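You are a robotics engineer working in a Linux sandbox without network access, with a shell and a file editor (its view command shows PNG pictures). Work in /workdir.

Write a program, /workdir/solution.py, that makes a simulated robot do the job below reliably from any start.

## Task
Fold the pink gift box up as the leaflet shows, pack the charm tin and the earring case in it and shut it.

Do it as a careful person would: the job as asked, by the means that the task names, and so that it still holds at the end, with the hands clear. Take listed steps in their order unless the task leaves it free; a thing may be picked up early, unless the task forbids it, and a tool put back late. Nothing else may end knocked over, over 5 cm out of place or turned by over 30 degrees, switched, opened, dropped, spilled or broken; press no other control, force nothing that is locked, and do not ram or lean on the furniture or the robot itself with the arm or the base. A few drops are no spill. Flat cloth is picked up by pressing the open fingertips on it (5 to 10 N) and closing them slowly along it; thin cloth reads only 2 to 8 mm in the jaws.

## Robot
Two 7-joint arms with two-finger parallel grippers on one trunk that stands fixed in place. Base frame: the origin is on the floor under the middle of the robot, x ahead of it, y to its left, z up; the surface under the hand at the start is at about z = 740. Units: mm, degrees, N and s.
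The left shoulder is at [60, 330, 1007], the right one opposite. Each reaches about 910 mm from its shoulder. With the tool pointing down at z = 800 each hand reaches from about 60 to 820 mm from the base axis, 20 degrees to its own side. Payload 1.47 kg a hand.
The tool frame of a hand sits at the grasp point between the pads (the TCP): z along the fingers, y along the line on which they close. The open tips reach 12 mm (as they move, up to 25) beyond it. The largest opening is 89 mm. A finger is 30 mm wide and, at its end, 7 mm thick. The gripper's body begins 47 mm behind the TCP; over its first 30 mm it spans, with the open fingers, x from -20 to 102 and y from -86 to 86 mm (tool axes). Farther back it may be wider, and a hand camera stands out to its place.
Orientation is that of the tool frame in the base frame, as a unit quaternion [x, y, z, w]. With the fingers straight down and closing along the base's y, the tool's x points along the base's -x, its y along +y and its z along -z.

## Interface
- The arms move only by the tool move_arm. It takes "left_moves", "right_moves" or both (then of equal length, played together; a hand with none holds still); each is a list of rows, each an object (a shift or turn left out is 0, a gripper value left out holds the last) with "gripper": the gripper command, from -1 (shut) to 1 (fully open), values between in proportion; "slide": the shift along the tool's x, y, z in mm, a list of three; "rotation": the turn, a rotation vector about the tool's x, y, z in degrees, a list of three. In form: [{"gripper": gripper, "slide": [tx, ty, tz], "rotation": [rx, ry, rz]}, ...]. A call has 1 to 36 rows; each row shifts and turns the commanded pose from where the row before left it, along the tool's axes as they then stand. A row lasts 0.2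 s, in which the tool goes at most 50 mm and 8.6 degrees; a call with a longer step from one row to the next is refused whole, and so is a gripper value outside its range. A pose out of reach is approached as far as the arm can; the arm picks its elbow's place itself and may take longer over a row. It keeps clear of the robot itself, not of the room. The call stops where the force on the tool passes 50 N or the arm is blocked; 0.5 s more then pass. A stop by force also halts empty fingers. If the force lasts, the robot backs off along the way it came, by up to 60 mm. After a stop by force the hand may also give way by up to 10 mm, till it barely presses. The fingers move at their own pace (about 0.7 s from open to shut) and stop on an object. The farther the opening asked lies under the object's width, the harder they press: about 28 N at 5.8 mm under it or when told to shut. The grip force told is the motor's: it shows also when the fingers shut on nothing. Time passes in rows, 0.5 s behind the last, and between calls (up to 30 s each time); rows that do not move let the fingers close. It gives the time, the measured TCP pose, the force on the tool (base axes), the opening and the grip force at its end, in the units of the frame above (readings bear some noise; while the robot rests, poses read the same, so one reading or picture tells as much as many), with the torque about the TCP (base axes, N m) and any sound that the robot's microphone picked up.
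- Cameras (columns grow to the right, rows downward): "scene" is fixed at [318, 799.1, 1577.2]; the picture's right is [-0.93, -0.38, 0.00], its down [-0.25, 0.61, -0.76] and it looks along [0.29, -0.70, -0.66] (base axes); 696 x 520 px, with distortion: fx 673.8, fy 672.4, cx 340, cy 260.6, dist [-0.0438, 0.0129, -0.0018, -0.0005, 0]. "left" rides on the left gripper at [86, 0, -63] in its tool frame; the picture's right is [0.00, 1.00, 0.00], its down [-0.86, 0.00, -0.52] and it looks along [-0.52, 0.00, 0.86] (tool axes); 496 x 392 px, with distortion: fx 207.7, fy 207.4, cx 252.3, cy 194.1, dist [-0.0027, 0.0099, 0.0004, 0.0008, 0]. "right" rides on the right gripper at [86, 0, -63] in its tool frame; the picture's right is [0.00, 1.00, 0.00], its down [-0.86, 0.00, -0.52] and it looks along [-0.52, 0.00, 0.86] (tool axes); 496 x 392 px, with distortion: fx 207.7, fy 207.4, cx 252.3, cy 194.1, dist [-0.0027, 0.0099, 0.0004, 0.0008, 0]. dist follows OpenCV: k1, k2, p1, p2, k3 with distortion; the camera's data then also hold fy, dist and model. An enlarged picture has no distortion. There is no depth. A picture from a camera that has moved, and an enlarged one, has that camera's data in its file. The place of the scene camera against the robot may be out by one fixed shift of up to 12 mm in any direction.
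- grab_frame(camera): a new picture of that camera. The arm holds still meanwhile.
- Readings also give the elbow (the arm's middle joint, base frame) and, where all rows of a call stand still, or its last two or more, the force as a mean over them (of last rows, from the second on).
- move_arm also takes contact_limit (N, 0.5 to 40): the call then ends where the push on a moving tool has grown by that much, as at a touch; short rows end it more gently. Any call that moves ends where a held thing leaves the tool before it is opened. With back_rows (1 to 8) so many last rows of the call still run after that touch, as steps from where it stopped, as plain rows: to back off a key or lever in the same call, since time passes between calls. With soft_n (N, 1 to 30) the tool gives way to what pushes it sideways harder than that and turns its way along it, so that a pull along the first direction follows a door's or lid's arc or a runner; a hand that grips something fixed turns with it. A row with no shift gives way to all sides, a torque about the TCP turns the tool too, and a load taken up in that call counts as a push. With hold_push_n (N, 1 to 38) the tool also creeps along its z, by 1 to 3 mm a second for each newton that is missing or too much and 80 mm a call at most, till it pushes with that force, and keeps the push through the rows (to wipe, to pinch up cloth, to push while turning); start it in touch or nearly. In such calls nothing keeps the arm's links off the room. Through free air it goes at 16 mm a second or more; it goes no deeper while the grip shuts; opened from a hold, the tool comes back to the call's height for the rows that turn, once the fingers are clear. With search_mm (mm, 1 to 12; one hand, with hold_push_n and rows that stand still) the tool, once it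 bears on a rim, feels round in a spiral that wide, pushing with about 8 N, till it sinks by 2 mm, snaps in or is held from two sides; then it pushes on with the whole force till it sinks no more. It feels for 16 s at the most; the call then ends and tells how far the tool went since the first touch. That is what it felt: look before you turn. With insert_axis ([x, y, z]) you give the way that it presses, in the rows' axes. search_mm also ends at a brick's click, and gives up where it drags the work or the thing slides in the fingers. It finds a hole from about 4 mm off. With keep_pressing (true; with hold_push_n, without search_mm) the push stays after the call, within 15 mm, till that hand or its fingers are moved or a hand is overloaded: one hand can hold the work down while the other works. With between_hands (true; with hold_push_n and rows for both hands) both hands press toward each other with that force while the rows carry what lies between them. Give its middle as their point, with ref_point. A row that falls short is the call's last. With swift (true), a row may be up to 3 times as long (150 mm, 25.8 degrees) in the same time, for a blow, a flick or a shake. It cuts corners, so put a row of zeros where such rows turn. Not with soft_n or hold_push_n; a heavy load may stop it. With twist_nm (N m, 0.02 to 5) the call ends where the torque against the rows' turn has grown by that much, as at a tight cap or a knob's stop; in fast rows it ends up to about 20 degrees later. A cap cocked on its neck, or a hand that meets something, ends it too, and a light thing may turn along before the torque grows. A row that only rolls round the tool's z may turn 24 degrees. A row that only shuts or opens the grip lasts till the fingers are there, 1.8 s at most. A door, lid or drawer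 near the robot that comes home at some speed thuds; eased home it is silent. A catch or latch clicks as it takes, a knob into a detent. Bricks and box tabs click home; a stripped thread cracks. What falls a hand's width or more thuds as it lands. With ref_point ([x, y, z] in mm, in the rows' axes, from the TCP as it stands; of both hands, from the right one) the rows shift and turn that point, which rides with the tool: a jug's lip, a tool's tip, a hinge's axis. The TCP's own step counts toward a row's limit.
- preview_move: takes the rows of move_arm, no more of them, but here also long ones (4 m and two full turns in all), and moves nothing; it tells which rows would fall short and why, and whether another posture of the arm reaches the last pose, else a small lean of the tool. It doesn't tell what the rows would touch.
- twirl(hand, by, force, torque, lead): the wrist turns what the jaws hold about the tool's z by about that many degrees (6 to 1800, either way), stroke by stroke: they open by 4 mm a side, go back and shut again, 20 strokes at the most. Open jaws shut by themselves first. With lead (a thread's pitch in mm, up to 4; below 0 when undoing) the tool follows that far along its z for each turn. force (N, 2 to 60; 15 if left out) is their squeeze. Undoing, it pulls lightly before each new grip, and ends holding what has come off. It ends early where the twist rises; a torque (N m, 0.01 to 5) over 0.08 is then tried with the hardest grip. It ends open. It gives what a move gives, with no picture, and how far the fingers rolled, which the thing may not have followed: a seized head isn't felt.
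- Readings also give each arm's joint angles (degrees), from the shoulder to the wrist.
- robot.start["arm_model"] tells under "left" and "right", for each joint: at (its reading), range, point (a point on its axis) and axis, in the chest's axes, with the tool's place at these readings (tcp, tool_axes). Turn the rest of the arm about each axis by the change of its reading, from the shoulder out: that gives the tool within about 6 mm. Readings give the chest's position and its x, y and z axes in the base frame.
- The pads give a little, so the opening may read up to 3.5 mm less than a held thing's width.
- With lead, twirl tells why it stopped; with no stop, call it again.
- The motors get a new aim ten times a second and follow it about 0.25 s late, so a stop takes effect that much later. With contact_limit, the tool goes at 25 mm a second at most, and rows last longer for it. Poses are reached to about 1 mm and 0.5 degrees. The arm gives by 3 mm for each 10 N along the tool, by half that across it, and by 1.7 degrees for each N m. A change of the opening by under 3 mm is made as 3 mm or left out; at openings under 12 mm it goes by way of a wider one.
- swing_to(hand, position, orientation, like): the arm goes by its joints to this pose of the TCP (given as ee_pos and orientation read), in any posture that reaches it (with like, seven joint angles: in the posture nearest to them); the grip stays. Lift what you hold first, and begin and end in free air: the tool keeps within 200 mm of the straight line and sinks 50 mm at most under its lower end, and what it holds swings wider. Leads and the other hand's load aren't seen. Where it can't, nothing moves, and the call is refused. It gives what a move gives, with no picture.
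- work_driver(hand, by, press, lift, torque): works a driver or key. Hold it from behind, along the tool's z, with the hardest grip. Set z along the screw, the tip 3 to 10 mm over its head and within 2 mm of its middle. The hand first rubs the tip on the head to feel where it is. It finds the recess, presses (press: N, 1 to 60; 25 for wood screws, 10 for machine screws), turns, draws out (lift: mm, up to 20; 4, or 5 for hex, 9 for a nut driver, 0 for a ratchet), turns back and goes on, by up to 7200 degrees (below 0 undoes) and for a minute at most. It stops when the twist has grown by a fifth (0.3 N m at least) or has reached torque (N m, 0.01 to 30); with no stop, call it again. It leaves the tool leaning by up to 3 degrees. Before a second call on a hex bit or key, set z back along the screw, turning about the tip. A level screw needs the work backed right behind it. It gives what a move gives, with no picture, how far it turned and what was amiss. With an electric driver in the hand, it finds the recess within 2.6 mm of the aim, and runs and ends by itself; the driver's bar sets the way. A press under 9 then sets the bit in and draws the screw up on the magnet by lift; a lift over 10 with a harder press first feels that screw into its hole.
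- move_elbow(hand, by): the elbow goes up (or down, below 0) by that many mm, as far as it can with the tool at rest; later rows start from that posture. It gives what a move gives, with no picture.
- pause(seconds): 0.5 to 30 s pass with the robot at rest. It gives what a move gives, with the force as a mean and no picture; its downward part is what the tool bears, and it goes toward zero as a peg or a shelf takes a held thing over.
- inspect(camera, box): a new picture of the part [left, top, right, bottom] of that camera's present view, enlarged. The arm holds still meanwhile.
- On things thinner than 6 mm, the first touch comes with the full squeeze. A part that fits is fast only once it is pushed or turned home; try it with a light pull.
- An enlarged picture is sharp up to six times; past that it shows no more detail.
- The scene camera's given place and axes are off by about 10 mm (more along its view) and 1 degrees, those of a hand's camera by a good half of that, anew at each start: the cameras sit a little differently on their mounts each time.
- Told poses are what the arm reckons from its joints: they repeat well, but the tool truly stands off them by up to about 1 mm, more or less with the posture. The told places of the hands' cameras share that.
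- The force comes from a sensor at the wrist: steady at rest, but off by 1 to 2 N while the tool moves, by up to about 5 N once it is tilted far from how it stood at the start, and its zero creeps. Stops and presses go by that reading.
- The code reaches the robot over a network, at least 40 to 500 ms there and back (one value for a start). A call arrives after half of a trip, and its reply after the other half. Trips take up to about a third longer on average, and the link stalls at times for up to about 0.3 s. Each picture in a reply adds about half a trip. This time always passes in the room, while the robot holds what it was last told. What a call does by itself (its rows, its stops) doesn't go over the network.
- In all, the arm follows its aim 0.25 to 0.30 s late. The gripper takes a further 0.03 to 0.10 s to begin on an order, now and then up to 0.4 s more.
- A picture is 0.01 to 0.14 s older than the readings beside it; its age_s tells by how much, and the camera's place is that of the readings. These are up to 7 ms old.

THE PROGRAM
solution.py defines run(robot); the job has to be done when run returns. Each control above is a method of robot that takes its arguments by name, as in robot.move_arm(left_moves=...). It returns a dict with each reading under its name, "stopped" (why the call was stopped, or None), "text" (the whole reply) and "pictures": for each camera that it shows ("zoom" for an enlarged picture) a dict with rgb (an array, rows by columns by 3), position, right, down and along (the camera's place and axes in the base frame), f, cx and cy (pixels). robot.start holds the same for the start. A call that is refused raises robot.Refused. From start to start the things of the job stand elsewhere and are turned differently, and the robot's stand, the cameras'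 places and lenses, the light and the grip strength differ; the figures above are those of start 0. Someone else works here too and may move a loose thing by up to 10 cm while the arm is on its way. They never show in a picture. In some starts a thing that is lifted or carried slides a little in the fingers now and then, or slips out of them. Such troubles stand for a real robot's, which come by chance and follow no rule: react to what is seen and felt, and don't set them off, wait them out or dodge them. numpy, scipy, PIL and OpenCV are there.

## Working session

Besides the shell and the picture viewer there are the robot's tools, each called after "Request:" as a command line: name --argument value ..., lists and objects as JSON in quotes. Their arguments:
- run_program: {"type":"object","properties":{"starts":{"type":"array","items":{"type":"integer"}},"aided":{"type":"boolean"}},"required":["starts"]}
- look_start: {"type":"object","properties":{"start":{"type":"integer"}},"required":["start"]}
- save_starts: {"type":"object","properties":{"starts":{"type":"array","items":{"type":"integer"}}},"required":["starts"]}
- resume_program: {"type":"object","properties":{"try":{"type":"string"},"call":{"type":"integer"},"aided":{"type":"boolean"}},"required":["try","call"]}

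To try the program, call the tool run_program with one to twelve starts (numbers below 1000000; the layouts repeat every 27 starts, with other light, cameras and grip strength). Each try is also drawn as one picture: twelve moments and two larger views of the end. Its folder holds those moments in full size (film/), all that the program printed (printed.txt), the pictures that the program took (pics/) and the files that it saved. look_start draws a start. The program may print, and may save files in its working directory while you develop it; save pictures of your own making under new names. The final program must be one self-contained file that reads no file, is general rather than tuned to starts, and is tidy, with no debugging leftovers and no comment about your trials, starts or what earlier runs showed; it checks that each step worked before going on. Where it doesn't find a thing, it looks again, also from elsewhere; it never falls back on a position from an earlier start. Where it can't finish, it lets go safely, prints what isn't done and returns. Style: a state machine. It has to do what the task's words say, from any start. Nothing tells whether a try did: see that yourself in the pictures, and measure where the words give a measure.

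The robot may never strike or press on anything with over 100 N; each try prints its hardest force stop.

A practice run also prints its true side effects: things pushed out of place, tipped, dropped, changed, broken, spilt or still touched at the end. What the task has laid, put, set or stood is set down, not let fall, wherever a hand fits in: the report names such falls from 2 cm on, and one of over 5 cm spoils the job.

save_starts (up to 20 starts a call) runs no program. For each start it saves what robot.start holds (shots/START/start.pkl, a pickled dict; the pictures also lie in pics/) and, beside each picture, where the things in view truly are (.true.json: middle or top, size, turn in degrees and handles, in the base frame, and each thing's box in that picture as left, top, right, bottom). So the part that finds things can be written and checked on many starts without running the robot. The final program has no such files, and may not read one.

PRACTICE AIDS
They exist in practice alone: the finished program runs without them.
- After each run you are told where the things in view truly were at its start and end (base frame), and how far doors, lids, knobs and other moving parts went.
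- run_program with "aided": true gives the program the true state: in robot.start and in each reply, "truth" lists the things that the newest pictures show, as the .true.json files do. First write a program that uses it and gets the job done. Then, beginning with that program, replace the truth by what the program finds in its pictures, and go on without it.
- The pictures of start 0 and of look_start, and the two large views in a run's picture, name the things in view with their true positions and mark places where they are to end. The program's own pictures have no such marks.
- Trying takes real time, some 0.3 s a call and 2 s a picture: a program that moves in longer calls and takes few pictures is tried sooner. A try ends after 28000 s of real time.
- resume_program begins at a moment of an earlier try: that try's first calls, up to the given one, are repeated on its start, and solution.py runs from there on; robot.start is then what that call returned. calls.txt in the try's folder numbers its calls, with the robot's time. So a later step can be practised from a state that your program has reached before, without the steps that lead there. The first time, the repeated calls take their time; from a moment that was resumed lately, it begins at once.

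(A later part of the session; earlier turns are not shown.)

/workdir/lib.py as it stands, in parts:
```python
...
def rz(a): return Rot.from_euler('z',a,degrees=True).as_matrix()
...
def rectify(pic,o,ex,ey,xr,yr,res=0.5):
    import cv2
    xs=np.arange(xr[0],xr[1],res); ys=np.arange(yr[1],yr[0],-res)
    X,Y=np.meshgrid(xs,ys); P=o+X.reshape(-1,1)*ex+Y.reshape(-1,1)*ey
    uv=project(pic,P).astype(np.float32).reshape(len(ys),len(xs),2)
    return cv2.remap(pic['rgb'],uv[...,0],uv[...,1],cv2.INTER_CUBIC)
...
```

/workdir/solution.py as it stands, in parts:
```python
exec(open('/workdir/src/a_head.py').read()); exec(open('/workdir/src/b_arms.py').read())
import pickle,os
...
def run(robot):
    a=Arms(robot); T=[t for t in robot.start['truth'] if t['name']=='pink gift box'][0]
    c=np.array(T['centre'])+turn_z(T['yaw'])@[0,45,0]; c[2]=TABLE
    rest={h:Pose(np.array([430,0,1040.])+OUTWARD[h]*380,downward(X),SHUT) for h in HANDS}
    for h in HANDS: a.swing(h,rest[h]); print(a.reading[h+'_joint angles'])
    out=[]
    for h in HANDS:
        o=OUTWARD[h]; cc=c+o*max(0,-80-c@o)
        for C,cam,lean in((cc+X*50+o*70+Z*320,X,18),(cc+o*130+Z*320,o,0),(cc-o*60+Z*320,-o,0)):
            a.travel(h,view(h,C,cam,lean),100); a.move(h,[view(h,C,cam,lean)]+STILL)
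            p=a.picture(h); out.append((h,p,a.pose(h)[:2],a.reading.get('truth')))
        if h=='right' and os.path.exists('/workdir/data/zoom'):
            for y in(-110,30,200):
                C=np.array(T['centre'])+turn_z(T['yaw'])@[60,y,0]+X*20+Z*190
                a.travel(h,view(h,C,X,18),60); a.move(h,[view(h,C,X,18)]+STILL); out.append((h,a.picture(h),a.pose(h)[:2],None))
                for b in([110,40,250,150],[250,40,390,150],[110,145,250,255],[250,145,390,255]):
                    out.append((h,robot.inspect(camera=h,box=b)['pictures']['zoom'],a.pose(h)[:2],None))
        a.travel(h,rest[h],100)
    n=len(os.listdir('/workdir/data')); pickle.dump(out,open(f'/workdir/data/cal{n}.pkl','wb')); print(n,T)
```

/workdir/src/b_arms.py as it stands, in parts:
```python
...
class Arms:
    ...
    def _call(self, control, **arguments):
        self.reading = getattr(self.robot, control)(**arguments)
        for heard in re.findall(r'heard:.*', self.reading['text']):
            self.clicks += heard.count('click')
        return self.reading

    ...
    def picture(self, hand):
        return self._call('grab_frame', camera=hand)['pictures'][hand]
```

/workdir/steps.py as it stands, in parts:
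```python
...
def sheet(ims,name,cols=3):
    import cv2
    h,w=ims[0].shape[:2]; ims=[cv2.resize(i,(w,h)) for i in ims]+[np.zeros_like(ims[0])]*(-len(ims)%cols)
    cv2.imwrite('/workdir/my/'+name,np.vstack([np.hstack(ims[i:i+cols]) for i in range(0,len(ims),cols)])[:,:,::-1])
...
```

```bash
cd /workdir; cat lib.py; cat kin.py; wc -l steps.py; cat steps.py
```

```text
import numpy as np, json, pickle
from scipy.spatial.transform import Rotation as Rot
np.set_printoptions(precision=1, suppress=True, linewidth=160)
def unit(v):
    v=np.array(v,float); return v/np.linalg.norm(v)
def frame(z,x):
    z=unit(z); x=np.array(x,float); x=unit(x-z*(x@z)); return np.column_stack([x,np.cross(z,x),z])
def rz(a): return Rot.from_euler('z',a,degrees=True).as_matrix()
def rax(ax,a): return Rot.from_rotvec(unit(ax)*np.radians(a)).as_matrix()
DOWN=frame([0,0,-1],[-1,0,0])
class Bot:
    def __init__(s,robot):
        s.r=robot; s.cmd={}; s.grip={}; s.last={}; s.truth={}; s.n=0; s.msg=40
        s.take(robot.start); s.sync()
        for h in('left','right'): s.grip[h]=None
    def take(s,r):
        if 'time_s' in r: s.last=dict(r)
        if r.get('truth'):
            for t in r['truth']: s.truth[t['name'].replace('pink gift box','').strip() or 'box']=t
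        return r
    def pose(s,h): return np.array(s.last[h+'_ee_pos'],float), Rot.from_quat(s.last[h+'_orientation']).as_matrix()
    def sync(s,*hs):
        for h in hs or ('left','right'): s.cmd[h]=s.pose(h)
    def force(s,h): return np.array(s.last[h+'_ft_force'])
    def rows(s,plans,step=40,turn=8):
        n=max(len(v) for v in plans.values())
        out={h:[] for h in plans}; cur={h:s.cmd[h] for h in plans}
        for i in range(n):
            tg={}; k=1
            for h,v in plans.items():
                w=v[min(i,len(v)-1)]
                p=cur[h][0] if w[0] is None else np.array(w[0],float); R=cur[h][1] if w[1] is None else w[1]
                rv=Rot.from_matrix(cur[h][1].T@R).as_rotvec()
                tg[h]=(p,R,rv,w[2] if len(w)>2 else None)
                k=max(k,int(np.ceil(np.linalg.norm(p-cur[h][0])/step)),int(np.ceil(np.degrees(np.linalg.norm(rv))/turn)))
            for h,(p,R,rv,g) in tg.items():
                Rc=cur[h][1]; d=(p-cur[h][0])/k
                for j in range(k):
                    row={'slide':[float(x) for x in Rc.T@d],'rotation':[float(x) for x in np.degrees(rv/k)]}
                    if g is not None: row['gripper']=float(g)
                    out[h].append(row); Rc=Rc@Rot.from_rotvec(rv/k).as_matrix()
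                cur[h]=(p,R)
        return out,cur
    def move(s,left=None,right=None,step=40,turn=8,**kw):
        plans={h:v for h,v in(('left',left),('right',right)) if v}
        out,cur=s.rows(plans,step,turn)
        n=len(next(iter(out.values())))
        for a in range(0,n,36):
            r=s.take(s.r.move_arm(**{h+'_moves':v[a:a+36] for h,v in out.items()},**kw)); s.n+=1
            for l in r['text'].split('\n'):
                if 'out of reach' in l or 'sound' in l or 'heard' in l: print('  !!',s.n,l[:170])
            if r['stopped']:
                print('  stop',s.n,r['stopped'][:s.msg]); s.sync(*plans); return r
        s.cmd.update(cur)
        if 'hold_push_n' in kw or 'soft_n' in kw: s.sync(*plans)
        return r
    def preview(s,left=None,right=None):
        plans={h:v for h,v in(('left',left),('right',right)) if v}
        out,cur=s.rows(plans,4000,179)
        return s.r.preview_move(**{h+'_moves':v for h,v in out.items()})
    def swing(s,h,p,R,q3=0):
        from kin import Arm,natural
        q=natural(Arm(h),np.array(p,float),R,q3); kw={}
        if q is not None: kw['like']=[float(x) for x in np.degrees(q)]
        else: print('no IK')
        r=s.take(s.r.swing_to(hand=h,position=[float(x) for x in p],orientation=[float(x) for x in Rot.from_matrix(R).as_quat()],**kw)); s.n+=1
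        if r['stopped']: print('STOPPED swing',r['stopped']); s.sync(h)
        else: s.cmd[h]=(np.array(p,float),R)
        return r
    def grab(s,c): s.n+=1; return s.take(s.r.grab_frame(camera=c))['pictures'][c]
    def zoom(s,c,box): s.n+=1; return s.take(s.r.inspect(camera=c,box=[int(b) for b in box]))['pictures']['zoom']
    def boxframe(s):
        t=s.truth['box']; return np.array([t['centre'][0],t['centre'][1],740.]), rz(t['yaw'])
    def angles(s,only=None):
        A={(''.join(w[0] for w in k.split()).upper() if k!='lid' else 'LID'):t['now'] for k,t in sorted(s.truth.items()) if 'now' in t}
        return ' '.join(f"{k}={v:.0f}" for k,v in A.items() if abs(v)>=1 and (only is None or k in only.split()))
def project(pic,P):
    P=np.atleast_2d(P)-pic['position']; z=P@pic['along']; x=P@pic['right']/z; y=P@pic['down']/z
    if 'dist' in pic:
        k1,k2,p1,p2,k3=pic['dist']; r2=x*x+y*y; f=1+r2*(k1+r2*(k2+r2*k3))
        x,y=x*f+2*p1*x*y+p2*(r2+2*x*x), y*f+p1*(r2+2*y*y)+2*p2*x*y
    return np.stack([pic['cx']+pic['f']*x,pic['cy']+pic.get('fy',pic['f'])*y],1)
def loadpic(path):
    import cv2
    d=json.load(open(path+'.json')); d={k:(np.array(v) if isinstance(v,list) else v) for k,v in d.items()}
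    d['rgb']=cv2.imread(path+'.png')[:,:,::-1].copy(); return d
def rectify(pic,o,ex,ey,xr,yr,res=0.5):
    import cv2
    xs=np.arange(xr[0],xr[1],res); ys=np.arange(yr[1],yr[0],-res)
    X,Y=np.meshgrid(xs,ys); P=o+X.reshape(-1,1)*ex+Y.reshape(-1,1)*ey
    uv=project(pic,P).astype(np.float32).reshape(len(ys),len(xs),2)
    return cv2.remap(pic['rgb'],uv[...,0],uv[...,1],cv2.INTER_CUBIC)
TIP=24.5
def tcp(tip,R,ext=TIP): return np.array(tip,float)-R[:,2]*ext
def rep(b,tag=''):
    s=tag
    for h in('left','right'):
        p,R=b.pose(h); s+=f" | {h[0]} tip{p+R[:,2]*TIP} F{b.force(h)} w{b.last[h+'_width']}"
    print(b.n,s); t=b.truth['box']; print('     box',t['centre'],t['yaw'],t['tilt'],b.angles())
def ext(w):
    """tip beyond TCP at opening w"""
    s=lambda w: np.sqrt(max(0,42.0**2-(np.clip(w,0,89)/2-8.5)**2))
    return np.interp(w,[0,20,40,60,75,88.7],[24.5,25.2,23.9,20.8,16.9,12])
def gcmd(w): return float(np.clip(w/88.7*2-1,-1,1))
def hold(b,h,n,rows=4):
    R=b.cmd[h][1]
    return b.move(**{h:[(None,None)]*rows},hold_push_n=n,keep_pressing=True,insert_axis=[float(v) for v in R.T@[0,0,-1]])
import numpy as np, pickle
from scipy.spatial.transform import Rotation as Rot
S=pickle.load(open('/workdir/shots/0/start.pkl','rb'))
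def rodr(a,t):
    K=np.array([[0,-a[2],a[1]],[a[2],0,-a[0]],[-a[1],a[0],0]]); return np.eye(3)+np.sin(t)*K+(1-np.cos(t))*K@K
class Arm:
    def __init__(s,h,start=S):
        m=start['arm_model'][h]; s.q0=np.radians(m['at']); s.lim=np.radians(m['range'])
        s.pt=np.array(m['point'])+[0,0,1007]; s.ax=np.array(m['axis']); s.ax/=np.linalg.norm(s.ax,axis=1)[:,None]
        s.tcp=np.array(m['tcp'])+[0,0,1007]; s.R=np.array(m['tool_axes']).T
    def fk(s,q):
        R=np.eye(3); t=np.zeros(3); P=[];A=[]
        for i in range(7):
            P.append(R@s.pt[i]+t); A.append(R@s.ax[i])
            Ri=rodr(s.ax[i],q[i]-s.q0[i]); t=t+R@(s.pt[i]-Ri@s.pt[i]); R=R@Ri
        return R@s.tcp+t,R@s.R,np.array(P),np.array(A)
    def ik(s,p,R,q,it=60):
        q=q.copy()
        for _ in range(it):
            pp,RR,P,A=s.fk(q)
            e=np.r_[(p-pp)/300,Rot.from_matrix(R@RR.T).as_rotvec()]
            if np.linalg.norm(e)<1e-3: return q,True
            J=np.vstack([np.cross(A,pp-P).T/300,A.T])
            d=J.T@np.linalg.solve(J@J.T+1e-3*np.eye(6),e); d*=min(1,0.3/np.abs(d).max())
            q=np.clip(q+d,s.lim[:,0],s.lim[:,1])
        return q,False
if __name__=='__main__':
    np.set_printoptions(precision=1,suppress=True)
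    for h in('left','right'):
        a=Arm(h); p,R,P,A=a.fk(np.zeros(7)); print(h,p,R,P,A,sep='\n')
        p,R,P,A=a.fk(np.radians([31.2, 58.7, 10.2, 21.7, 8.1, 120.3, -138.8])); print(p,Rot.from_matrix(R).as_quat()*100)
def natural(a,p,R,q3=0.):
    """IK with joint 3 held near q3 (elbow up)."""
    sg=a.ax[0][2]
    d=p-R[:,2]*247-a.pt[0]
    best=None
    for q7 in (0,2.2,-2.2):
      for q5 in (0,1.2,-1.2):
        q=np.array([sg*np.arctan2(d[1],d[0]),0.3,np.radians(q3),1.8,q5,1.1,q7])
        for _ in range(80):
            pp,RR,P,A=a.fk(q)
            e=np.r_[(p-pp)/300,Rot.from_matrix(R@RR.T).as_rotvec()]
            if np.linalg.norm(e)<1e-3: break
            J=np.vstack([np.cross(A,pp-P).T/300,A.T]); J[:,2]=0
            dq=J.T@np.linalg.solve(J@J.T+1e-4*np.eye(6),e); dq*=min(1,0.4/np.abs(dq).max())
            q=np.clip(q+dq,a.lim[:,0],a.lim[:,1])
        else: continue
        c=abs(q[4])+0.3*abs(q[6])+(5 if q[3]>np.radians(165) else 0)
        if best is None or c<best[0]: best=(c,q)
        if abs(q[4])<1.5: return q
    return None if best is None else best[1]
278 steps.py
from lib import *
SG={'right':1,'left':-1}; OTHER={'right':'left','left':'right'}
T=2.7; X=np.array([1.,0,0]); Y=np.array([0,1.,0]); Z=np.array([0,0,1.])
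STILL=[(None,None)]
def ori(cam,lean=(0,0)):
    """box-frame tool axes: camera toward cam, hand leaning toward lean (degrees)"""
    R=frame(-Z,cam); a=np.hypot(*lean)
    return R if a<1e-6 else rax(np.cross(Z,[lean[0],lean[1],0]),a)@R
def cs(a): return np.cos(np.radians(a)),np.sin(np.radians(a))
H0=np.array([-66.5,1.35]); v2=lambda a:np.array([-cs(a)[0],cs(a)[1]])
def chain(a,b,c,r):
    """point r along the inner wall on its outer face, and that face's normal"""
    n=v2(a+b+c-90); return H0+51.15*v2(a)+6.75*v2(a+b)+r*v2(a+b+c)+n*1.35,n
def on_face(C,lean,uv):
    c,sn=cs(lean); return C-uv[0]*np.array([c,sn])-uv[1]*np.array([-sn,c])
def on_corner(C,n,lean):
    c,sn=cs(lean); V=[u*np.array([c,sn])+v*np.array([-sn,c]) for u,v in((0,0),(6.3,0),(13.3,8.5))]
    k=np.array([v@n for v in V]); wt=np.exp(-(k-k.min())/1.5); m=(wt@np.array(V))/wt.sum()
    return C-m-n*(k.min()-m@n)
def sheet(ims,name,cols=3):
    import cv2
    h,w=ims[0].shape[:2]; ims=[cv2.resize(i,(w,h)) for i in ims]+[np.zeros_like(ims[0])]*(-len(ims)%cols)
    cv2.imwrite('/workdir/my/'+name,np.vstack([np.hstack(ims[i:i+cols]) for i in range(0,len(ims),cols)])[:,:,::-1])
class Job:
    only=None
    def __init__(s,robot):
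        s.b=Bot(robot); s.find()
    def find(s): s.o,s.B=s.b.boxframe()
    def P(s,tip,R,g=None,e=TIP):
        R=s.B@R; return (s.o+s.B@np.array(tip,float)-R[:,2]*e,R,g)
    def tip(s,h,cmd=False):
        p,R=s.b.cmd[h] if cmd else s.b.pose(h); return s.B.T@(p+R[:,2]*ext(s.b.last[h+'_width'])-s.o)
    def F(s,h): return s.B.T@np.array(s.b.last.get(h+'_mean force',s.b.force(h)))
    def go(s,h,wps,**kw): return s.b.move(**{h:wps},**kw)
    def say(s,tag,h=None):
        t=s.b.truth['box']; d=s.B.T@(np.array(t['centre'])-s.o)
        x=f" {h[0]}{s.tip(h)} F{s.F(h)} oF{s.F(OTHER[h])}" if h else ''
        print(f"{s.b.n} {tag}{x} box({d[0]:.0f},{d[1]:.0f},{d[2]:.0f}) y{t['yaw']:.0f} {s.b.angles(s.only)}".replace('  ',' '))
    def rise(s,h,z=100):
        p,R=s.b.cmd[h]; return (p+Z*max(0,z-s.tip(h,True)[2]),R)
    def hold(s,h,x,y,n=20,lean=15,z0=T,cam=None,over=90,leanv=None):
        R=ori(SG[h]*X if cam is None else cam,(SG[h]*lean,0) if leanv is None else leanv)
        low=max(abs(R[2,0])*12+4*(abs(R[2,0])+abs(R[2,2])-1)*0,0)+abs(R[2,1])*6.25+4*(1-abs(R[2,2]))
        s.go(h,[s.rise(h,over),s.P((x,y,over),R,-1),s.P((x,y,z0+low+6),R)])
        q=s.P((x,y,z0+low),R); s.go(h,[q,(q[0]+s.press(h,q[0],n*1.3),q[1])]+STILL*2,step=3)
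        for _ in range(3):
            miss=n-s.F(h)[2]
            if miss<3: break
            p,Rr=s.b.cmd[h]; s.go(h,[(p+s.press(h,p,miss*1.5),Rr)]+STILL*2,step=3)
        s.find(); s.say('hold',h)
    def press(s,h,p,n):
        r=p-[60,-330*SG[h],0]; r[2]=0
        return -unit(r)*0.25*n-Z*n/2
    def lift(s,h,H,u,L,top=55,pre=7,cam=Y,over=90):
        R=ori(cam); H=np.array([H[0],H[1],0.])
        def Q(a,r,dz=0):
            c,sn=cs(a); return s.P(H+u*(r*c+6.25)+Z*(r*sn+dz),R,-1)
        s.go(h,[s.rise(h,over),Q(0,L+5,over),Q(0,L+5,6)])
        dz=-1.5
        for _ in range(4):
            s.go(h,[Q(0,L+5,dz)]+STILL*2,step=4)
            f=s.F(h)[2]
            if f>1: break
            dz-=1.5
        for _ in range(3):
            s.go(h,[Q(0,L+5,dz),Q(0,L,dz),Q(0,L-pre,dz)]+[Q(a,L-pre,(dz+1)) for a in np.arange(5,top+1,5)]+STILL*2,step=8); s.say(f'lifted {dz}',h)
            F=s.F(h)
            s.go(h,[Q(top,L+12)])
            if F@u>2.5: break
            s.go(h,[Q(20,L+14),Q(0,L+10,4)])
    def sweep(s,h,H,u,L,top,a0=15,d=8,back=55):
        R=ori(u if abs(u[0])>0.5 else u); H=np.array([H[0],H[1],T/2])
        def Q(a,out=0):
            c,sn=cs(a)
            if a<=90: C=H+u*(L*c+T/2*sn+4-1+out)+Z*(L*sn-T/2*c-d)
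            else: C=H+u*((L-d)*c+(T/2+3)*sn)+Z*((L-d)*sn-(T/2+3)*c)
            return s.P(C+u*12-Z*4+Z*max(0,6-C[2]),R)
        q=Q(a0,8)
        s.go(h,[(q[0]+Z*40,q[1]),q])
        s.go(h,[Q(a) for a in np.linspace(a0,top,int((top-a0)/7)+1)]+STILL); s.say('swept',h)
        s.go(h,[Q(a) for a in np.linspace(top,back,6)]+[Q(back,8)]); s.say('free',h)
    def side(s,h):
        g=SG[h]
        s.go(h,[s.rise(h,90),s.P((g*140,0,90),ori(Y))])
        s.hold(OTHER[h],-g*35,0,n=25)
        s.lift(h,(g*81.45,0),g*X,51)
        s.sweep(h,(g*81.45,0),g*X,51.4,136)
    def ear(s,h,f,top=160,r=42,z=14,g=None,e0=0,dx=2):
        R=ori(X if g else SG[h]*X); g=g or SG[h]; H=np.array([g*(81.45+dx),f*63.15,0])
        def Q(e,out=0):
            c,sn=cs(e); d=np.array([-g*sn,f*c,0]); n=np.array([g*c,f*sn,0])
            corner=np.array([g*16*np.clip(c*4,-1,1),f*10*np.clip(sn*4,0,1),0])
            return s.P(H+d*r+n*(T/2+out)+corner+Z*z,R)
        q=Q(0,42) if e0==0 else Q(e0,6)
        s.go(h,[s.rise(h,85),(q[0]+Z*(85-z),q[1]),q])
        s.go(h,([Q(0,28),Q(0,14)] if e0==0 else [])+[Q(e) for e in np.linspace(e0,top,20)]+STILL)
        s.say('ear',h)
        s.go(h,[Q(e) for e in np.linspace(top,60,8)]+[Q(60,14)]); s.go(h,[s.rise(h,85)]); s.say('free',h)
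    def slide(s,h,c,yaw):
        R=ori(Y); e=ext(88.7)
        s.go(h,[s.P((0,30,100),R,1,e),s.P((0,30,10),R,1,e)])
        s.go(h,[s.P((0,30,T-11),R,1,e)],step=3); s.say('press',h)
        s.o=np.array([c[0],c[1],740.]); s.B=rz(yaw)
        s.go(h,[s.P((0,30,T-11),R,1,e)],step=8,turn=4); s.say('slid',h)
        s.go(h,[s.P((0,30,100),R,1,e)]); s.find()
    def squeeze_sides(s,x=81.45):
        w={h:[s.rise(h,90),s.P((SG[h]*145,0,90),ori(SG[h]*X),-1),s.P((SG[h]*145,0,28),ori(SG[h]*X)),s.P((SG[h]*(x+1.35+16),0,28),ori(SG[h]*X))]+STILL for h in SG}
        s.b.move(**w,step=15); s.say('sides','right')
        s.b.move(**{h:[s.P((SG[h]*135,0,28),ori(SG[h]*X)),s.P((SG[h]*135,0,100),ori(SG[h]*X))] for h in SG},step=20); s.say('free')
    def finger(s,h,x,pad,lean,w):
        """pose with the +y finger's pad tip at pad=(y,z)"""
        c,sn=cs(lean); R=ori(SG[h]*X,(0,-lean))
        return s.P((x,pad[0]-c*w/2,pad[1]-sn*w/2),R,gcmd(w) if w>0 else -1,ext(w))
    def raise_front(s,h,x=15,lam=25):
        E=chain(0,0,0,49.6)[0]; p0=on_face(E,lam,(13.3,27))
        s.go(h,[s.rise(h,100),s.finger(h,x,(p0[0]-25,100),lam,0),s.finger(h,x,(p0[0]-25,p0[1]-6),lam,0),s.finger(h,x,(p0[0],p0[1]-6),lam,0)])
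        s.go(h,[s.finger(h,x,on_face(chain(a,a/12,a/12,49.6)[0],lam,(13.3,27-a/11)),lam,0) for a in np.arange(0,56,5)]+
          [s.finger(h,x,on_corner(*chain(a,5,5,35),lam),lam,0) for a in np.arange(60,91,5)]+STILL); s.say('90',h)
        s.go(h,[s.finger(h,x,on_corner(*chain(a,0,0,35),lam),lam,0) for a in (80,70,60,50,40,30)]+STILL); s.say('back',h)
    def clamp(s,h,lean=12,w1=58,z1=43):
        R=ori(Y,(0,lean)); Q=lambda z,w: s.P((0,71,z),R,gcmd(w),ext(w))
        s.go(h,[s.rise(h,110),s.P((-40,20,110),ori(-X,(-15,0))),Q(110,88.7),Q(64,88.7)]); s.say('over',h)
        for z,w in((59,88.7),(56,80),(53,72),(50,64),(47,w1),(z1,w1),(z1-3,w1)):
            s.go(h,[Q(z,w)]*2+STILL*2); s.say(f'clamp {s.b.last[h+"_width"]}',h)
    def roll(s,h,x=15,lam=25,r=35,ims=None):
        def shot():
            if ims is not None: ims.append(s.b.zoom(h,(60,60,420,360))['rgb'])
        s.go(h,[s.finger(h,x,on_corner(*chain(a,5,5,r),lam),lam,0) for a in np.arange(40,91,10)]+STILL); s.say('90',h)
        for bs in ((15,25,35),(45,55)):
            s.go(h,[s.finger(h,x,on_corner(*chain(90,b,8,r),lam),lam,0) for b in bs]+STILL); s.say('top',h)
        s.go(h,[s.finger(h,x,on_corner(*chain(90,55,8,r),lam),lam,w) for w in np.linspace(4,52,9)]+STILL); s.say('open',h); shot()
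        s.go(h,[s.finger(h,x,on_corner(*chain(90,b,10,r),lam),lam,52) for b in (60,70,80)]+STILL); s.say('flat',h); shot()
        for cs_ in((10,20,30),(40,50,60),(68,76,83)):
            wp=[]
            for c in cs_:
                lean=lam*max(0,1-c/70); p=on_corner(*chain(90,90,c,r),lean)
                wp+=[s.finger(h,x,p,lean,(p[0]+68)/cs(lean)[0])]*2
            s.go(h,wp+STILL); s.say(f'in {s.b.last[h+"_width"]}',h); shot()
        s.go(h,[s.finger(h,x,(-58.4,18),0,9.4)[:2]+(gcmd(7),)]*5); s.say(f'shut {s.b.last[h+"_width"]}',h); shot()
        s.go(h,[(None,None,gcmd(30))]*4); s.say('open',h); s.go(h,[s.rise(h,100)]); s.say('free',h)
    def wing(s,h):
        g=SG[h]
        s.go(h,[s.rise(h,90),s.P((g*135,194,90),ori(g*X),-1),s.P((g*135,194,90),ori(Y))])
        s.hold(OTHER[h],-g*35,190,n=25)
        s.lift(h,(g*77.05,194),g*X,42.6)
        s.sweep(h,(g*77.05,194),g*X,43,176,back=70)
        s.go(h,[s.rise(h,90)])
    def turn(s,h,c,yaw):
        R=ori(SG[h]*X); Q=lambda z,w: s.P((25,-63.2,z),R,gcmd(w),ext(w))
        s.go(h,[s.rise(h,90),Q(90,35),Q(25,35)]); s.go(h,[Q(25,9)[:2]+(-1,)]*4); s.say('grip',h)
        s.o=np.array([c[0],c[1],740.]); s.B=rz(yaw)
        s.go(h,[Q(26,9)[:2]],step=15,turn=5); s.say('turned',h)
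        s.go(h,[(None,None,gcmd(35))]*3); s.go(h,[s.rise(h,100)]); s.find()
    def flap(s,h='left',top=120):
        o=OTHER[h]
        s.go(h,[s.rise(h,100),s.P((0,300,100),ori(X),-1)])
        s.hold(o,0,165,n=25,cam=X,leanv=(0,-18))
        s.lift(h,(0,240.6),Y,43.4,cam=X)
        s.sweep(h,(0,240.6),Y,43.5,top,back=45)
        s.go(h,[s.rise(h,90)])
    def nose(s,x,C,n,lean,sg=1):
        """shut hand on the sg*y side, narrow face leading, its rounded corner touching C (surface normal n)"""
        c,sn=cs(lean); up=np.array([sg*sn,c]); away=np.array([sg*c,-sn])
        t=np.array(C)+4*np.array(n)+12*away-4*up
        return s.P((x,t[0],t[1]),ori(sg*Y,(0,sg*lean)),-1)
    def back(s,h='left',top=84,r=25):
        def Q(b,f,out=0):
            d=lambda a:np.array(cs(a)); n=d(b+f-90)
            return s.nose(0,np.array([66.5,1.35])+174.1*d(b)+r*d(b+f)+n*(1.35+out),n,30)
        q=Q(0,60,0); q=(q[0]+s.B@Y*25,q[1])
        s.go(h,[s.rise(h,90),(q[0]+Z*70,q[1]),q])
        s.go(h,[Q(0,60)]+[Q(b,f) for b,f in((1,66),(4,70),(8,72),(14,73))]+STILL); s.say('back',h)
        s.go(h,[Q(b,73) for b in np.arange(20,45,6)]+STILL); s.say('back',h)
        s.go(h,[Q(b,73) for b in np.linspace(50,top,6)]+STILL); s.say('back',h)
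        s.go(h,[Q(b,73) for b in np.linspace(top,40,6)]+[Q(30,60,15)]); s.say('free',h)
    def rear(s,x,pad,lean,w):
        c,sn=cs(lean)
        return s.P((x,pad[0]+c*w/2,pad[1]-sn*w/2),ori(X,(0,lean)),gcmd(w) if w>0 else -1,ext(w))
    def lid1(s,h='left',lam=42):
        M=np.array([-1,1]); d=lambda a:np.array(cs(a))
        def lid(b,l,r): n=d(b+l-90); return np.array([66.5,1.35])+51.15*d(b)+r*d(b+l)+1.35*n,n
        def Q(b,l,r,w=0,out=0):
            C,n=lid(b,l,r); return s.rear(0,on_corner((C+n*out)*M,n*M,lam)*M,lam,w)
        q=s.rear(0,on_face(lid(18,4,123)[0]*M,lam,(13.3,22))*M,lam,0)
        s.go(h,[(s.b.cmd[h][0]+s.B@Y*70,None),(q[0]+s.B@Y*50+Z*30,q[1]),(q[0]+s.B@Y*30,q[1]),q]); s.say('behind',h)
        s.go(h,[s.rear(0,on_face(lid(b,7,123)[0]*M,lam,(13.3,22))*M,lam,0) for b in (24,31,38)]+[Q(b,10,108) for b in (44,52,60,68,76,84,90)]+STILL); s.say('up',h)
        s.go(h,[Q(90,l,r) for l,r in((17,100),(22,88),(28,76),(36,66),(45,58))]+STILL); s.say('45',h)
        s.Q=Q
    def lid2(s,h='left',lam=42):
        M=np.array([-1,1]); d=lambda a:np.array(cs(a)); o=OTHER[h]
        def Q(l,r,lean,w=None):
            n=d(l); C=np.array([66.5,52.5])+r*d(90+l)+1.35*n; p=on_corner(C*M,n*M,lean)*M
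            return s.rear(0,p,lean,(68-p[0])/cs(lean)[0] if w is None else w)
        s.go(h,[Q(45,58,lam,w) for w in np.linspace(4,64,10)]+STILL); s.say('open',h)
        s.go(o,[s.rise(o,78),s.nose(0,(-115,95),(-1,0),28,-1)]); s.b.sync(o); s.go(o,[s.nose(0,(-110,80),(-1,0),10,-1)]); s.say('let go',o)
        s.go(h,[Q(52,58,lam,68),Q(58,58,lam),Q(65,58,lam)]+STILL); s.say(f'65 {s.b.last[h+"_width"]}',h)
        s.go(o,[s.nose(0,(y,z),(-1,0),10,-1) for y,z in((-85,86),(-75,86),(-65,82),(-57,78),(-50,76))]+STILL); s.say('tuck',o); s.say('',h)
        s.b.move(**{h:[Q(70,58,38),Q(75,58,34)]+STILL,o:[s.nose(0,(y,z),(-1,0),10,-1) for y,z in((-52,69),(-54.5,63))]+STILL}); s.say('in',o); s.say('',h)
        s.go(o,[s.nose(0,(-70,66),(-1,0),10,-1),s.nose(0,(-85,75),(-1,0),10,-1)]); s.say('off',o)
        for l,lean in((80,28),(86,22),(91,17)):
            s.go(h,[Q(l,58,lean)]*2+STILL); s.say('down',h)
        p,R=s.b.cmd[h]; s.go(h,[(p+s.B@Y*4+Z*10,R),(p+s.B@Y*6+Z*60,R)]+STILL*3); s.say('free',h)
    def back(s,h='left'):
        d=lambda a:np.array(cs(a))
        def Q(b,l,f,w=0,r=14,off=0):
            a=b+l+f; t=np.array([66.5,1.35])+51.15*d(b)+122.95*d(b+l)+r*d(a)+off*d(a-90)
            return s.P((0,t[0],t[1]),ori(X,(0,90-a)),gcmd(w) if w else -1,ext(w))
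        s.go(h,[s.rise(h,90),Q(0,0,70,40,r=90,off=3),Q(0,0,70,40,off=3)])
        s.go(h,[Q(0,0,70,20,off=1),Q(0,0,70)]+STILL*3); s.say(f'pinch {s.b.last[h+"_width"]}',h)
        W=[(3,6,69),(8,12,67),(16,18,64),(26,22,60),(38,24,55),(50,25,50),(62,25,45)]
        s.go(h,[Q(*w) for w in W]+STILL); s.say('up',h)
        s.go(h,[Q(*w) for w in[(50,20,50),(38,15,54),(28,10,57)]]+STILL); s.say('down',h)
        s.go(h,[Q(28,10,57,40)]*3+[Q(28,10,57,40,r=75)]); s.say('free',h)
    def back2(s,h='left',f0=90):
        d=lambda a:np.array(cs(a))
        def Q(b,l,f,w=0,r=18,off=0):
            a=b+l+f; t=np.array([66.5,1.35])+51.15*d(b)+122.95*d(b+l)+r*d(a)+off*d(a-90)
            return s.P((0,t[0],t[1]),ori(X,(0,90-a)),gcmd(w) if w else -1,ext(w))
        s.go(h,[s.rise(h,90),Q(0,0,f0,40,r=90),Q(0,0,f0,40)])
        s.go(h,[Q(0,0,f0,20),Q(0,0,f0)]+STILL*3); s.say(f'pinch {s.b.last[h+"_width"]}',h)
        W=[(b,l,f0-k) for b,l,k in[(4,2,2),(10,4,4),(18,6,6),(28,8,8),(38,8,9),(50,10,10)]]
        s.go(h,[Q(*w) for w in W]+STILL); s.say('up',h)
        s.go(h,[Q(*w) for w in[(38,6,f0-9),(28,4,f0-8),(20,2,f0-7)]]+STILL); s.say('down',h)
        s.go(h,[Q(20,2,f0-7,40)]*3+[Q(20,2,f0-7,40,r=75)]); s.say('free',h)
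    def corner_hold(s,h,n=22,lean=20,x=0):
        c,sn=cs(lean); R=ori(-Y,(0,-lean)); t=np.array([x,-66.5-6*c,53.85-6*sn])
        s.go(h,[s.rise(h,95),s.P(t+Z*45,R,-1),s.P(t+Z*6,R)])
        q=s.P(t,R); s.go(h,[q,(q[0]+s.press(h,q[0],n*1.3),q[1])]+STILL*2,step=3)
        for _ in range(3):
            miss=n-s.F(h)[2]
            if miss<3: break
            p,Rr=s.b.cmd[h]; s.go(h,[(p+s.press(h,p,miss*1.5),Rr)]+STILL*2,step=3)
        s.find(); s.say('hold',h); s.held=q
    def lid3(s,h='left',lam=42):
        M=np.array([-1,1]); d=lambda a:np.array(cs(a))
        def lid(b,l,r): n=d(b+l-90); return np.array([66.5,1.35])+51.15*d(b)+r*d(b+l)+1.35*n,n
        def Q(b,l,r,w=0,out=0):
            C,n=lid(b,l,r); return s.rear(0,on_corner((C+n*out)*M,n*M,lam)*M,lam,w)
        E=lambda b,l,v: s.rear(0,on_face(lid(b,l,123)[0]*M,lam,(13.3,v))*M,lam,0)
        q=E(12,0,26)
        s.go(h,[(s.b.cmd[h][0]+s.B@Y*90,None),(q[0]+s.B@Y*50+Z*60,q[1],-1),(q[0]+s.B@Y*25,q[1]),q]); s.say('behind',h)
        s.go(h,[E(b,l,v) for b,l,v in((16,2,26),(22,4,25),(30,6,24),(38,7,22))]+STILL); s.say('38',h)
        s.go(h,[Q(b,10,108) for b in (44,52,60,68,76,84,90)]+STILL); s.say('up',h)
        s.go(h,[Q(90,l,r) for l,r in((17,100),(22,88),(28,76),(36,66),(45,58))]+STILL); s.say('45',h)
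    def lid4(s,h='left',lam=42):
        M=np.array([-1,1]); d=lambda a:np.array(cs(a)); o=OTHER[h]
        def Q(l,r,lean,w=None):
            n=d(l); C=np.array([66.5,52.5])+r*d(90+l)+1.35*n; p=on_corner(C*M,n*M,lean)*M
            return s.rear(0,p,lean,(68-p[0])/cs(lean)[0] if w is None else w)
        s.go(h,[Q(45,58,lam,w) for w in np.linspace(4,64,10)]+STILL); s.say('open',h)
        s.go(h,[Q(52,58,lam,70),Q(58,58,lam,72),Q(62,58,lam,74),Q(62,58,lam)]+STILL*2); s.say(f'62 {s.b.last[h+"_width"]}',h)
        N=lambda y,z: s.nose(0,(y,z),(-1,0),20,-1)
        s.go(o,[s.held,N(-68,64),N(-76,76)]+STILL,step=10); s.say('let go',o)
        s.go(h,[Q(66,58,lam)]+STILL); s.say(f'66 {s.b.last[h+"_width"]}',h)
        s.go(o,[N(-66,76),N(-56,75),N(-47,74)]+STILL); s.say('tuck',o); s.say('',h)
        s.b.move(**{h:[Q(70,58,38),Q(75,58,34)]+STILL,o:[N(-50,68),N(-53,63)]+STILL}); s.say('in',o); s.say('',h)
        s.go(o,[N(-70,66),N(-85,75)]); s.say('off',o)
        for l,lean in((80,28),(86,22),(91,17),(94,17)):
            s.go(h,[Q(l,58,lean)]*2+STILL); s.say('down',h)
        p,R=s.b.cmd[h]; s.go(h,[(p+s.B@Y*4+Z*10,R),(p+s.B@Y*6+Z*60,R)]+STILL*3); s.say('free',h)
    def lid5(s,h='left',lam=42,top=110,leave=57):
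        M=np.array([-1,1]); d=lambda a:np.array(cs(a)); o=OTHER[h]
        def Q(l,r,lean,w=None):
            n=d(l); C=np.array([66.5,52.5])+r*d(90+l)+1.35*n; p=on_corner(C*M,n*M,lean)*M
            return s.rear(0,p,lean,(68-p[0])/cs(lean)[0] if w is None else w)
        def N(l,f,r,out=0):
            n=d(l+f); C=np.array([66.5,52.5])+122.95*d(90+l)+r*d(90+l+f)+(1.35+out)*n
            return s.nose(0,C,n,25,-1)
        s.go(h,[Q(45,58,lam,w) for w in np.linspace(4,64,10)]+STILL); s.say('open',h)
        s.go(h,[Q(52,58,lam,70),Q(leave+1,58,lam,73),Q(leave+1,58,lam)]+STILL*2); s.say(f'62 {s.b.last[h+"_width"]}',h)
        F=lambda y,z: s.nose(0,(y,z),(-1,0),25,-1)
        s.go(o,[s.held,F(-68,64),F(-92,70),F(-96,105),N(leave,57,30,14)]+STILL,step=12); s.say('let go',o)
        s.b.move(**{h:[Q(leave+2,58,lam),Q(62,58,lam),Q(64,58,lam),Q(66,58,lam),Q(68,58,lam)]+STILL,o:[N(leave,57,30),N(60,70,30),N(62,85,30),N(64,98,28),N(66,top,26)]+STILL}); s.say('tuck',o); s.say('',h)
        s.b.move(**{h:[Q(72,58,38),Q(77,58,34)]+STILL,o:[N(70,top,22),N(75,top-3,17)]+STILL}); s.say('in',o); s.say('',h)
        s.go(o,[F(-70,68),F(-85,75)]); s.say('off',o)
        for l,lean in((82,28),(88,22),(93,17),(96,17)):
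            s.go(h,[Q(l,58,lean)]*2+STILL); s.say('down',h)
        p,R=s.b.cmd[h]; s.go(h,[(p+s.B@Y*4+Z*10,R),(p+s.B@Y*6+Z*60,R)]+STILL*3); s.say('free',h)
```

```bash
cd /workdir; ls data runs | head -70; ls shots/0 shots/0/pics; python3 -c "
import pickle;S=pickle.load(open('shots/0/start.pkl','rb'));print(S.keys());print(S['text'][:1500])"; nproc; free -g
```

```text
data:
zoom

runs:
003_start15
004_start23
005_start23
006_start23
007_start23
008_start23
009_start23
010_start23
011_start23
012_start23
013_start21
014_start21
015_start21
016_start21
017_start21
018_start21
019_start21
020_start21
021_start21
022_start21
023_start21
024_start21
025_start21
026_start21
027_start21
028_start21
029_start21
030_start21
031_start21
032_start21
033_start21
034_start21
035_start21
036_start21
037_start21
038_start21
039_start21
040_start21
041_start21
shots/0:
pics
start.pkl

shots/0/pics:
000_left.json
000_left.png
000_left.true.json
000_right.json
000_right.png
000_right.true.json
000_scene.json
000_scene.png
000_scene.true.json
dict_keys(['stopped', 'text', 'time_s', 'left_ee_pos', 'left_orientation', 'left_ft_force', 'left_moment', 'left_width', 'left_gripper_force', 'left_joint angles', 'left_elbow', 'right_ee_pos', 'right_orientation', 'right_ft_force', 'right_moment', 'right_width', 'right_gripper_force', 'right_joint angles', 'right_elbow', 'chest position', 'chest axes', 'pictures', 'arm_model'])
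time_s: 0.0
left_ee_pos: [338.9, 617.8, 1032.4]
left_orientation: [0.001, 1.0, 0.0, -0.001]
left_ft_force: [0.0, 0.0, 0.0]
left_moment: [0.0, 0.0, 0.0]
left_width: 88.7
left_gripper_force: 0.1
left_joint angles: [-54.7, -15.2, 7.8, 121.7, 2.1, 73.4, 132.1]
left_elbow: [50.1, 303.8, 1303.1]
right_ee_pos: [428.8, -173.8, 1068.7]
right_orientation: [0.0, 1.0, 0.0, 0.001]
right_ft_force: [0.0, 0.0, 0.0]
right_moment: [0.0, 0.0, 0.0]
right_width: 88.7
right_gripper_force: 0.2
right_joint angles: [83.9, -25.8, -48.9, 115.3, -19.3, 82.8, -139.5]
right_elbow: [89.0, -430.1, 1286.0]
chest position: [0.1, 0.1, 1007.1]
chest axes: [[1.0, -0.0004, 0.0], [0.0004, 1.0, 0.0], [0.0, 0.0, 1.0]]
2
               total        used        free      shared  buff/cache   available
Mem:               3           0           3           0           0           3
Swap:              0           0           0
```

View /workdir/start0/pics/000_scene.png

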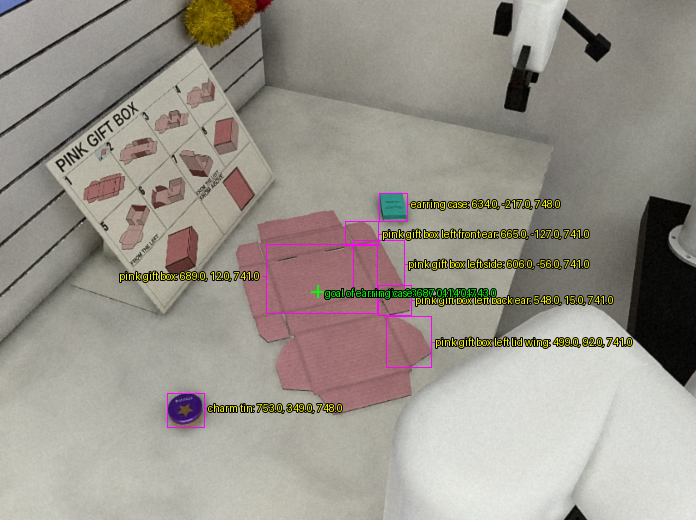

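```bash
cd /workdir; python3 - <<'E'
s=open('src/b_arms.py').read()
s=s.replace("return self._call('grab_frame', camera=hand)['pictures'][hand]","return self.robot.grab_frame(camera=hand)['pictures'][hand]")
open('src/b_arms.py','w').write(s)
s=open('solution.py').read()
s=s.replace("a.reading.get('truth')))","T))")
open('solution.py','w').write(s)
E
```

```text
(no output)
```

Request:
run_program --starts '[21]' --aided true

```text
start 21: the program ran to its end; ended at 57 s after 43 calls; force stops 0; side effects: none; picture: runs/042_start21/film.png
truly, at the start (base frame, mm): pink gift box middle [529.0, 27.0, 741.0], turned -97.0 degrees; charm tin middle [531.0, 275.0, 748.0], turned 51.0 degrees; pink gift box inside top [531.0, 27.0, 743.0], turned -97.0 degrees; earring case middle [484.0, -339.0, 748.0], turned -147.0 degrees; pink gift box left front ear middle [451.0, 144.0, 741.0], turned to -0.0 degrees (shut 90.0, open 0.0); pink gift box right front ear middle [424.0, -68.0, 741.0], turned to -0.0 degrees (shut 90.0, open 0.0); pink gift box left side middle [543.0, 133.0, 741.0], turned to -0.0 degrees (shut 90.0, open 0.0); pink gift box wall top middle [409.0, 42.0, 741.0], turned to -0.0 degrees (shut 90.0, open 0.0); pink gift box right side middle [516.0, -80.0, 741.0], turned to -0.0 degrees (shut 90.0, open 0.0); pink gift box front wall middle [438.0, 38.0, 741.0], turned to -0.0 degrees (shut 90.0, open 0.0); pink gift box inner wall middle [381.0, 45.0, 741.0], turned to -0.0 degrees (shut 90.0, open 0.0); pink gift box right back ear middle [607.0, -91.0, 741.0], turned to 0.0 degrees (shut 90.0, open 0.0); pink gift box left back ear middle [634.0, 121.0, 741.0], turned to 0.0 degrees (shut 90.0, open 0.0); pink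 gift box back wall middle [621.0, 15.0, 741.0], turned to -0.0 degrees (shut 90.0, open 0.0); pink gift box right lid wing middle [698.0, -91.0, 741.0], turned to 0.0 degrees (shut 90.0, open 0.0); pink gift box left lid wing middle [722.0, 99.0, 741.0], turned to 0.0 degrees (shut 90.0, open 0.0)
truly, at the end (base frame, mm): pink gift box middle [529.0, 27.0, 741.0], turned -97.0 degrees; charm tin middle [531.0, 275.0, 748.0], turned 51.0 degrees; pink gift box inside top [531.0, 27.0, 743.0], turned -97.0 degrees; earring case middle [484.0, -339.0, 748.0], turned -147.0 degrees; pink gift box left front ear middle [451.0, 144.0, 741.0], turned to -0.0 degrees (shut 90.0, open 0.0); pink gift box left side middle [543.0, 133.0, 741.0], turned to -0.0 degrees (shut 90.0, open 0.0); pink gift box right front ear middle [424.0, -68.0, 741.0], turned to -0.0 degrees (shut 90.0, open 0.0); pink gift box right side middle [516.0, -80.0, 741.0], turned to -0.0 degrees (shut 90.0, open 0.0); pink gift box left back ear middle [634.0, 121.0, 741.0], turned to 0.0 degrees (shut 90.0, open 0.0)
truly, parts that move: pink gift box left front ear turns from 90 (shut) to 0 (open) degrees: -0 at the start, -0 to -0 on the way, -0 at the end; pink gift box right front ear turns from 90 (shut) to 0 (open) degrees: -0 at the start, -0 to -0 on the way, -0 at the end; pink gift box left side turns from 90 (shut) to 0 (open) degrees: -0 at the start, -0 to -0 on the way, -0 at the end; pink gift box wall top turns from 90 (shut) to 0 (open) degrees: -0 at the start, -0 to -0 on the way, -0 at the end; pink gift box right side turns from 90 (shut) to 0 (open) degrees: -0 at the start, -0 to -0 on the way, -0 at the end; pink gift box front wall turns from 90 (shut) to 0 (open) degrees: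 -0 at the start, -0 to -0 on the way, -0 at the end; pink gift box inner wall turns from 90 (shut) to 0 (open) degrees: -0 at the start, -0 to -0 on the way, -0 at the end; pink gift box right back ear turns from 90 (shut) to 0 (open) degrees: 0 at the start, 0 to 0 on the way, 0 at the end
[-6.5, -20.5, -0.9, 125.4, -0.5, 75.1, -7.1]
[-7.0, -20.5, -0.6, 125.2, -0.2, 75.3, -7.2]
1 {'name': 'pink gift box', 'centre': [529.0, 27.0, 741.0], 'size': [163.0, 133.0, 3.0], 'yaw': -97.0, 'tilt': 0, 'foot_top_z': [740.0, 743.0]}
```

```bash
cd /workdir; python3 - <<'E'
import pickle,cv2,numpy as np
from steps import sheet
D=pickle.load(open('data/cal1.pkl','rb'))
for d in D: print(d[0],d[1]['rgb'].shape,d[1]['f'],d[1]['cx'],d[1]['cy'],d[1]['position'],list(d[1].keys()) if d is D[0] else '')
sheet([d[1]['rgb'] for d in D if d[3]],'cal1.png')
E
```

```text
left (392, 496, 3) 207.7 252.3 194.1 [ 623.    91.1 1060.3] ['position', 'right', 'down', 'along', 'f', 'cx', 'cy', 'fy', 'dist', 'model', 'age_s', 'rgb']
left (392, 496, 3) 207.7 252.3 194.1 [ 573.2  151.3 1060.9] 
left (392, 496, 3) 207.7 252.3 194.1 [ 571.7  -39.1 1060.8] 
right (392, 496, 3) 207.7 252.3 194.1 [ 621.8  -47.1 1059.3] 
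right (392, 496, 3) 207.7 252.3 194.1 [ 571.9 -107.6 1059.2] 
right (392, 496, 3) 207.7 252.3 194.1 [ 570.7   83.2 1059. ] 
right (392, 496, 3) 207.7 252.3 194.1 [430.1 -18.7 930.1] 
right (388, 496, 3) 732.4 503.0 543.5 [430.1 -18.7 930.1] 
right (388, 496, 3) 731.9 10.1 543.1 [430.1 -18.7 930.1] 
right (388, 496, 3) 731.4 502.6 173.1 [430.1 -18.7 930.1] 
right (388, 496, 3) 731.4 10.2 173.1 [430.1 -18.7 930.1] 
right (392, 496, 3) 207.7 252.3 194.1 [568.6 -34.7 930.7] 
right (388, 496, 3) 732.4 503.0 543.5 [568.6 -34.8 930.7] 
right (388, 496, 3) 731.9 10.1 543.1 [568.6 -34.7 930.7] 
right (388, 496, 3) 731.4 502.6 173.1 [568.6 -34.7 930.7] 
right (388, 496, 3) 731.4 10.2 173.1 [568.7 -34.7 930.7] 
right (392, 496, 3) 207.7 252.3 194.1 [737.5 -55.  931.6] 
right (388, 496, 3) 732.4 503.0 543.5 [737.5 -55.  931.7] 
right (388, 496, 3) 731.9 10.1 543.1 [737.5 -55.  931.7] 
right (388, 496, 3) 731.4 502.6 173.1 [737.5 -55.  931.7] 
right (388, 496, 3) 731.4 10.2 173.1 [737.5 -55.  931.7] 
```

View /workdir/my/cal1.png

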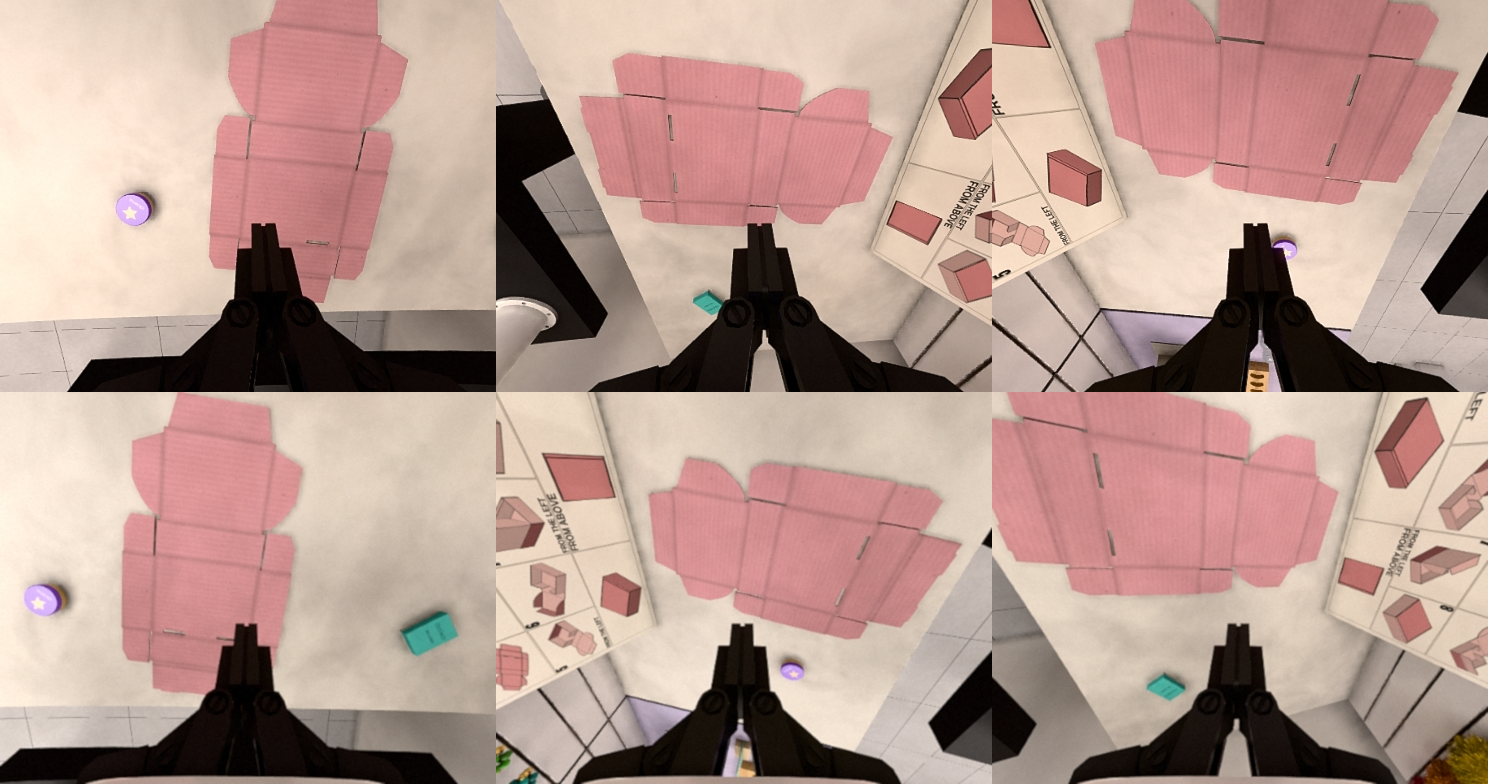

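```bash
cd /workdir
python3 - <<'E'
import pickle,cv2,numpy as np,json
from lib import *
D=pickle.load(open('data/cal1.pkl','rb'))
T=D[0][3]; o=np.array([*T['centre'][:2],742.7]); B=rz(T['yaw'])
res=0.25
acc=None
for i,d in enumerate(D):
    if d[0]=='right' and d[1]['f']>500:
        im=rectify(d[1],o,B[:,0],B[:,1],(-20,150),(-190,300),res)
        m=(im.sum(2)>200)
        if acc is None: acc=np.zeros_like(im)
        m&=acc.sum(2)==0
        acc[m]=im[m]
acc=np.rot90(acc,-1).copy()
cv2.imwrite('my/mos.png',acc[:,:,::-1]); print(acc.shape)
for s in range(27):
    t={t['name']:t for t in json.load(open(f'shots/{s}/pics/000_scene.true.json'))} if 0 else None
    J=json.load(open(f'shots/{s}/pics/000_scene.true.json'))
    if s==0: print(type(J), J[0] if isinstance(J,list) else J.keys())
E
```

```text
(680, 1960, 3)
<class 'dict'> dict_keys(['time_s', 'things'])
```

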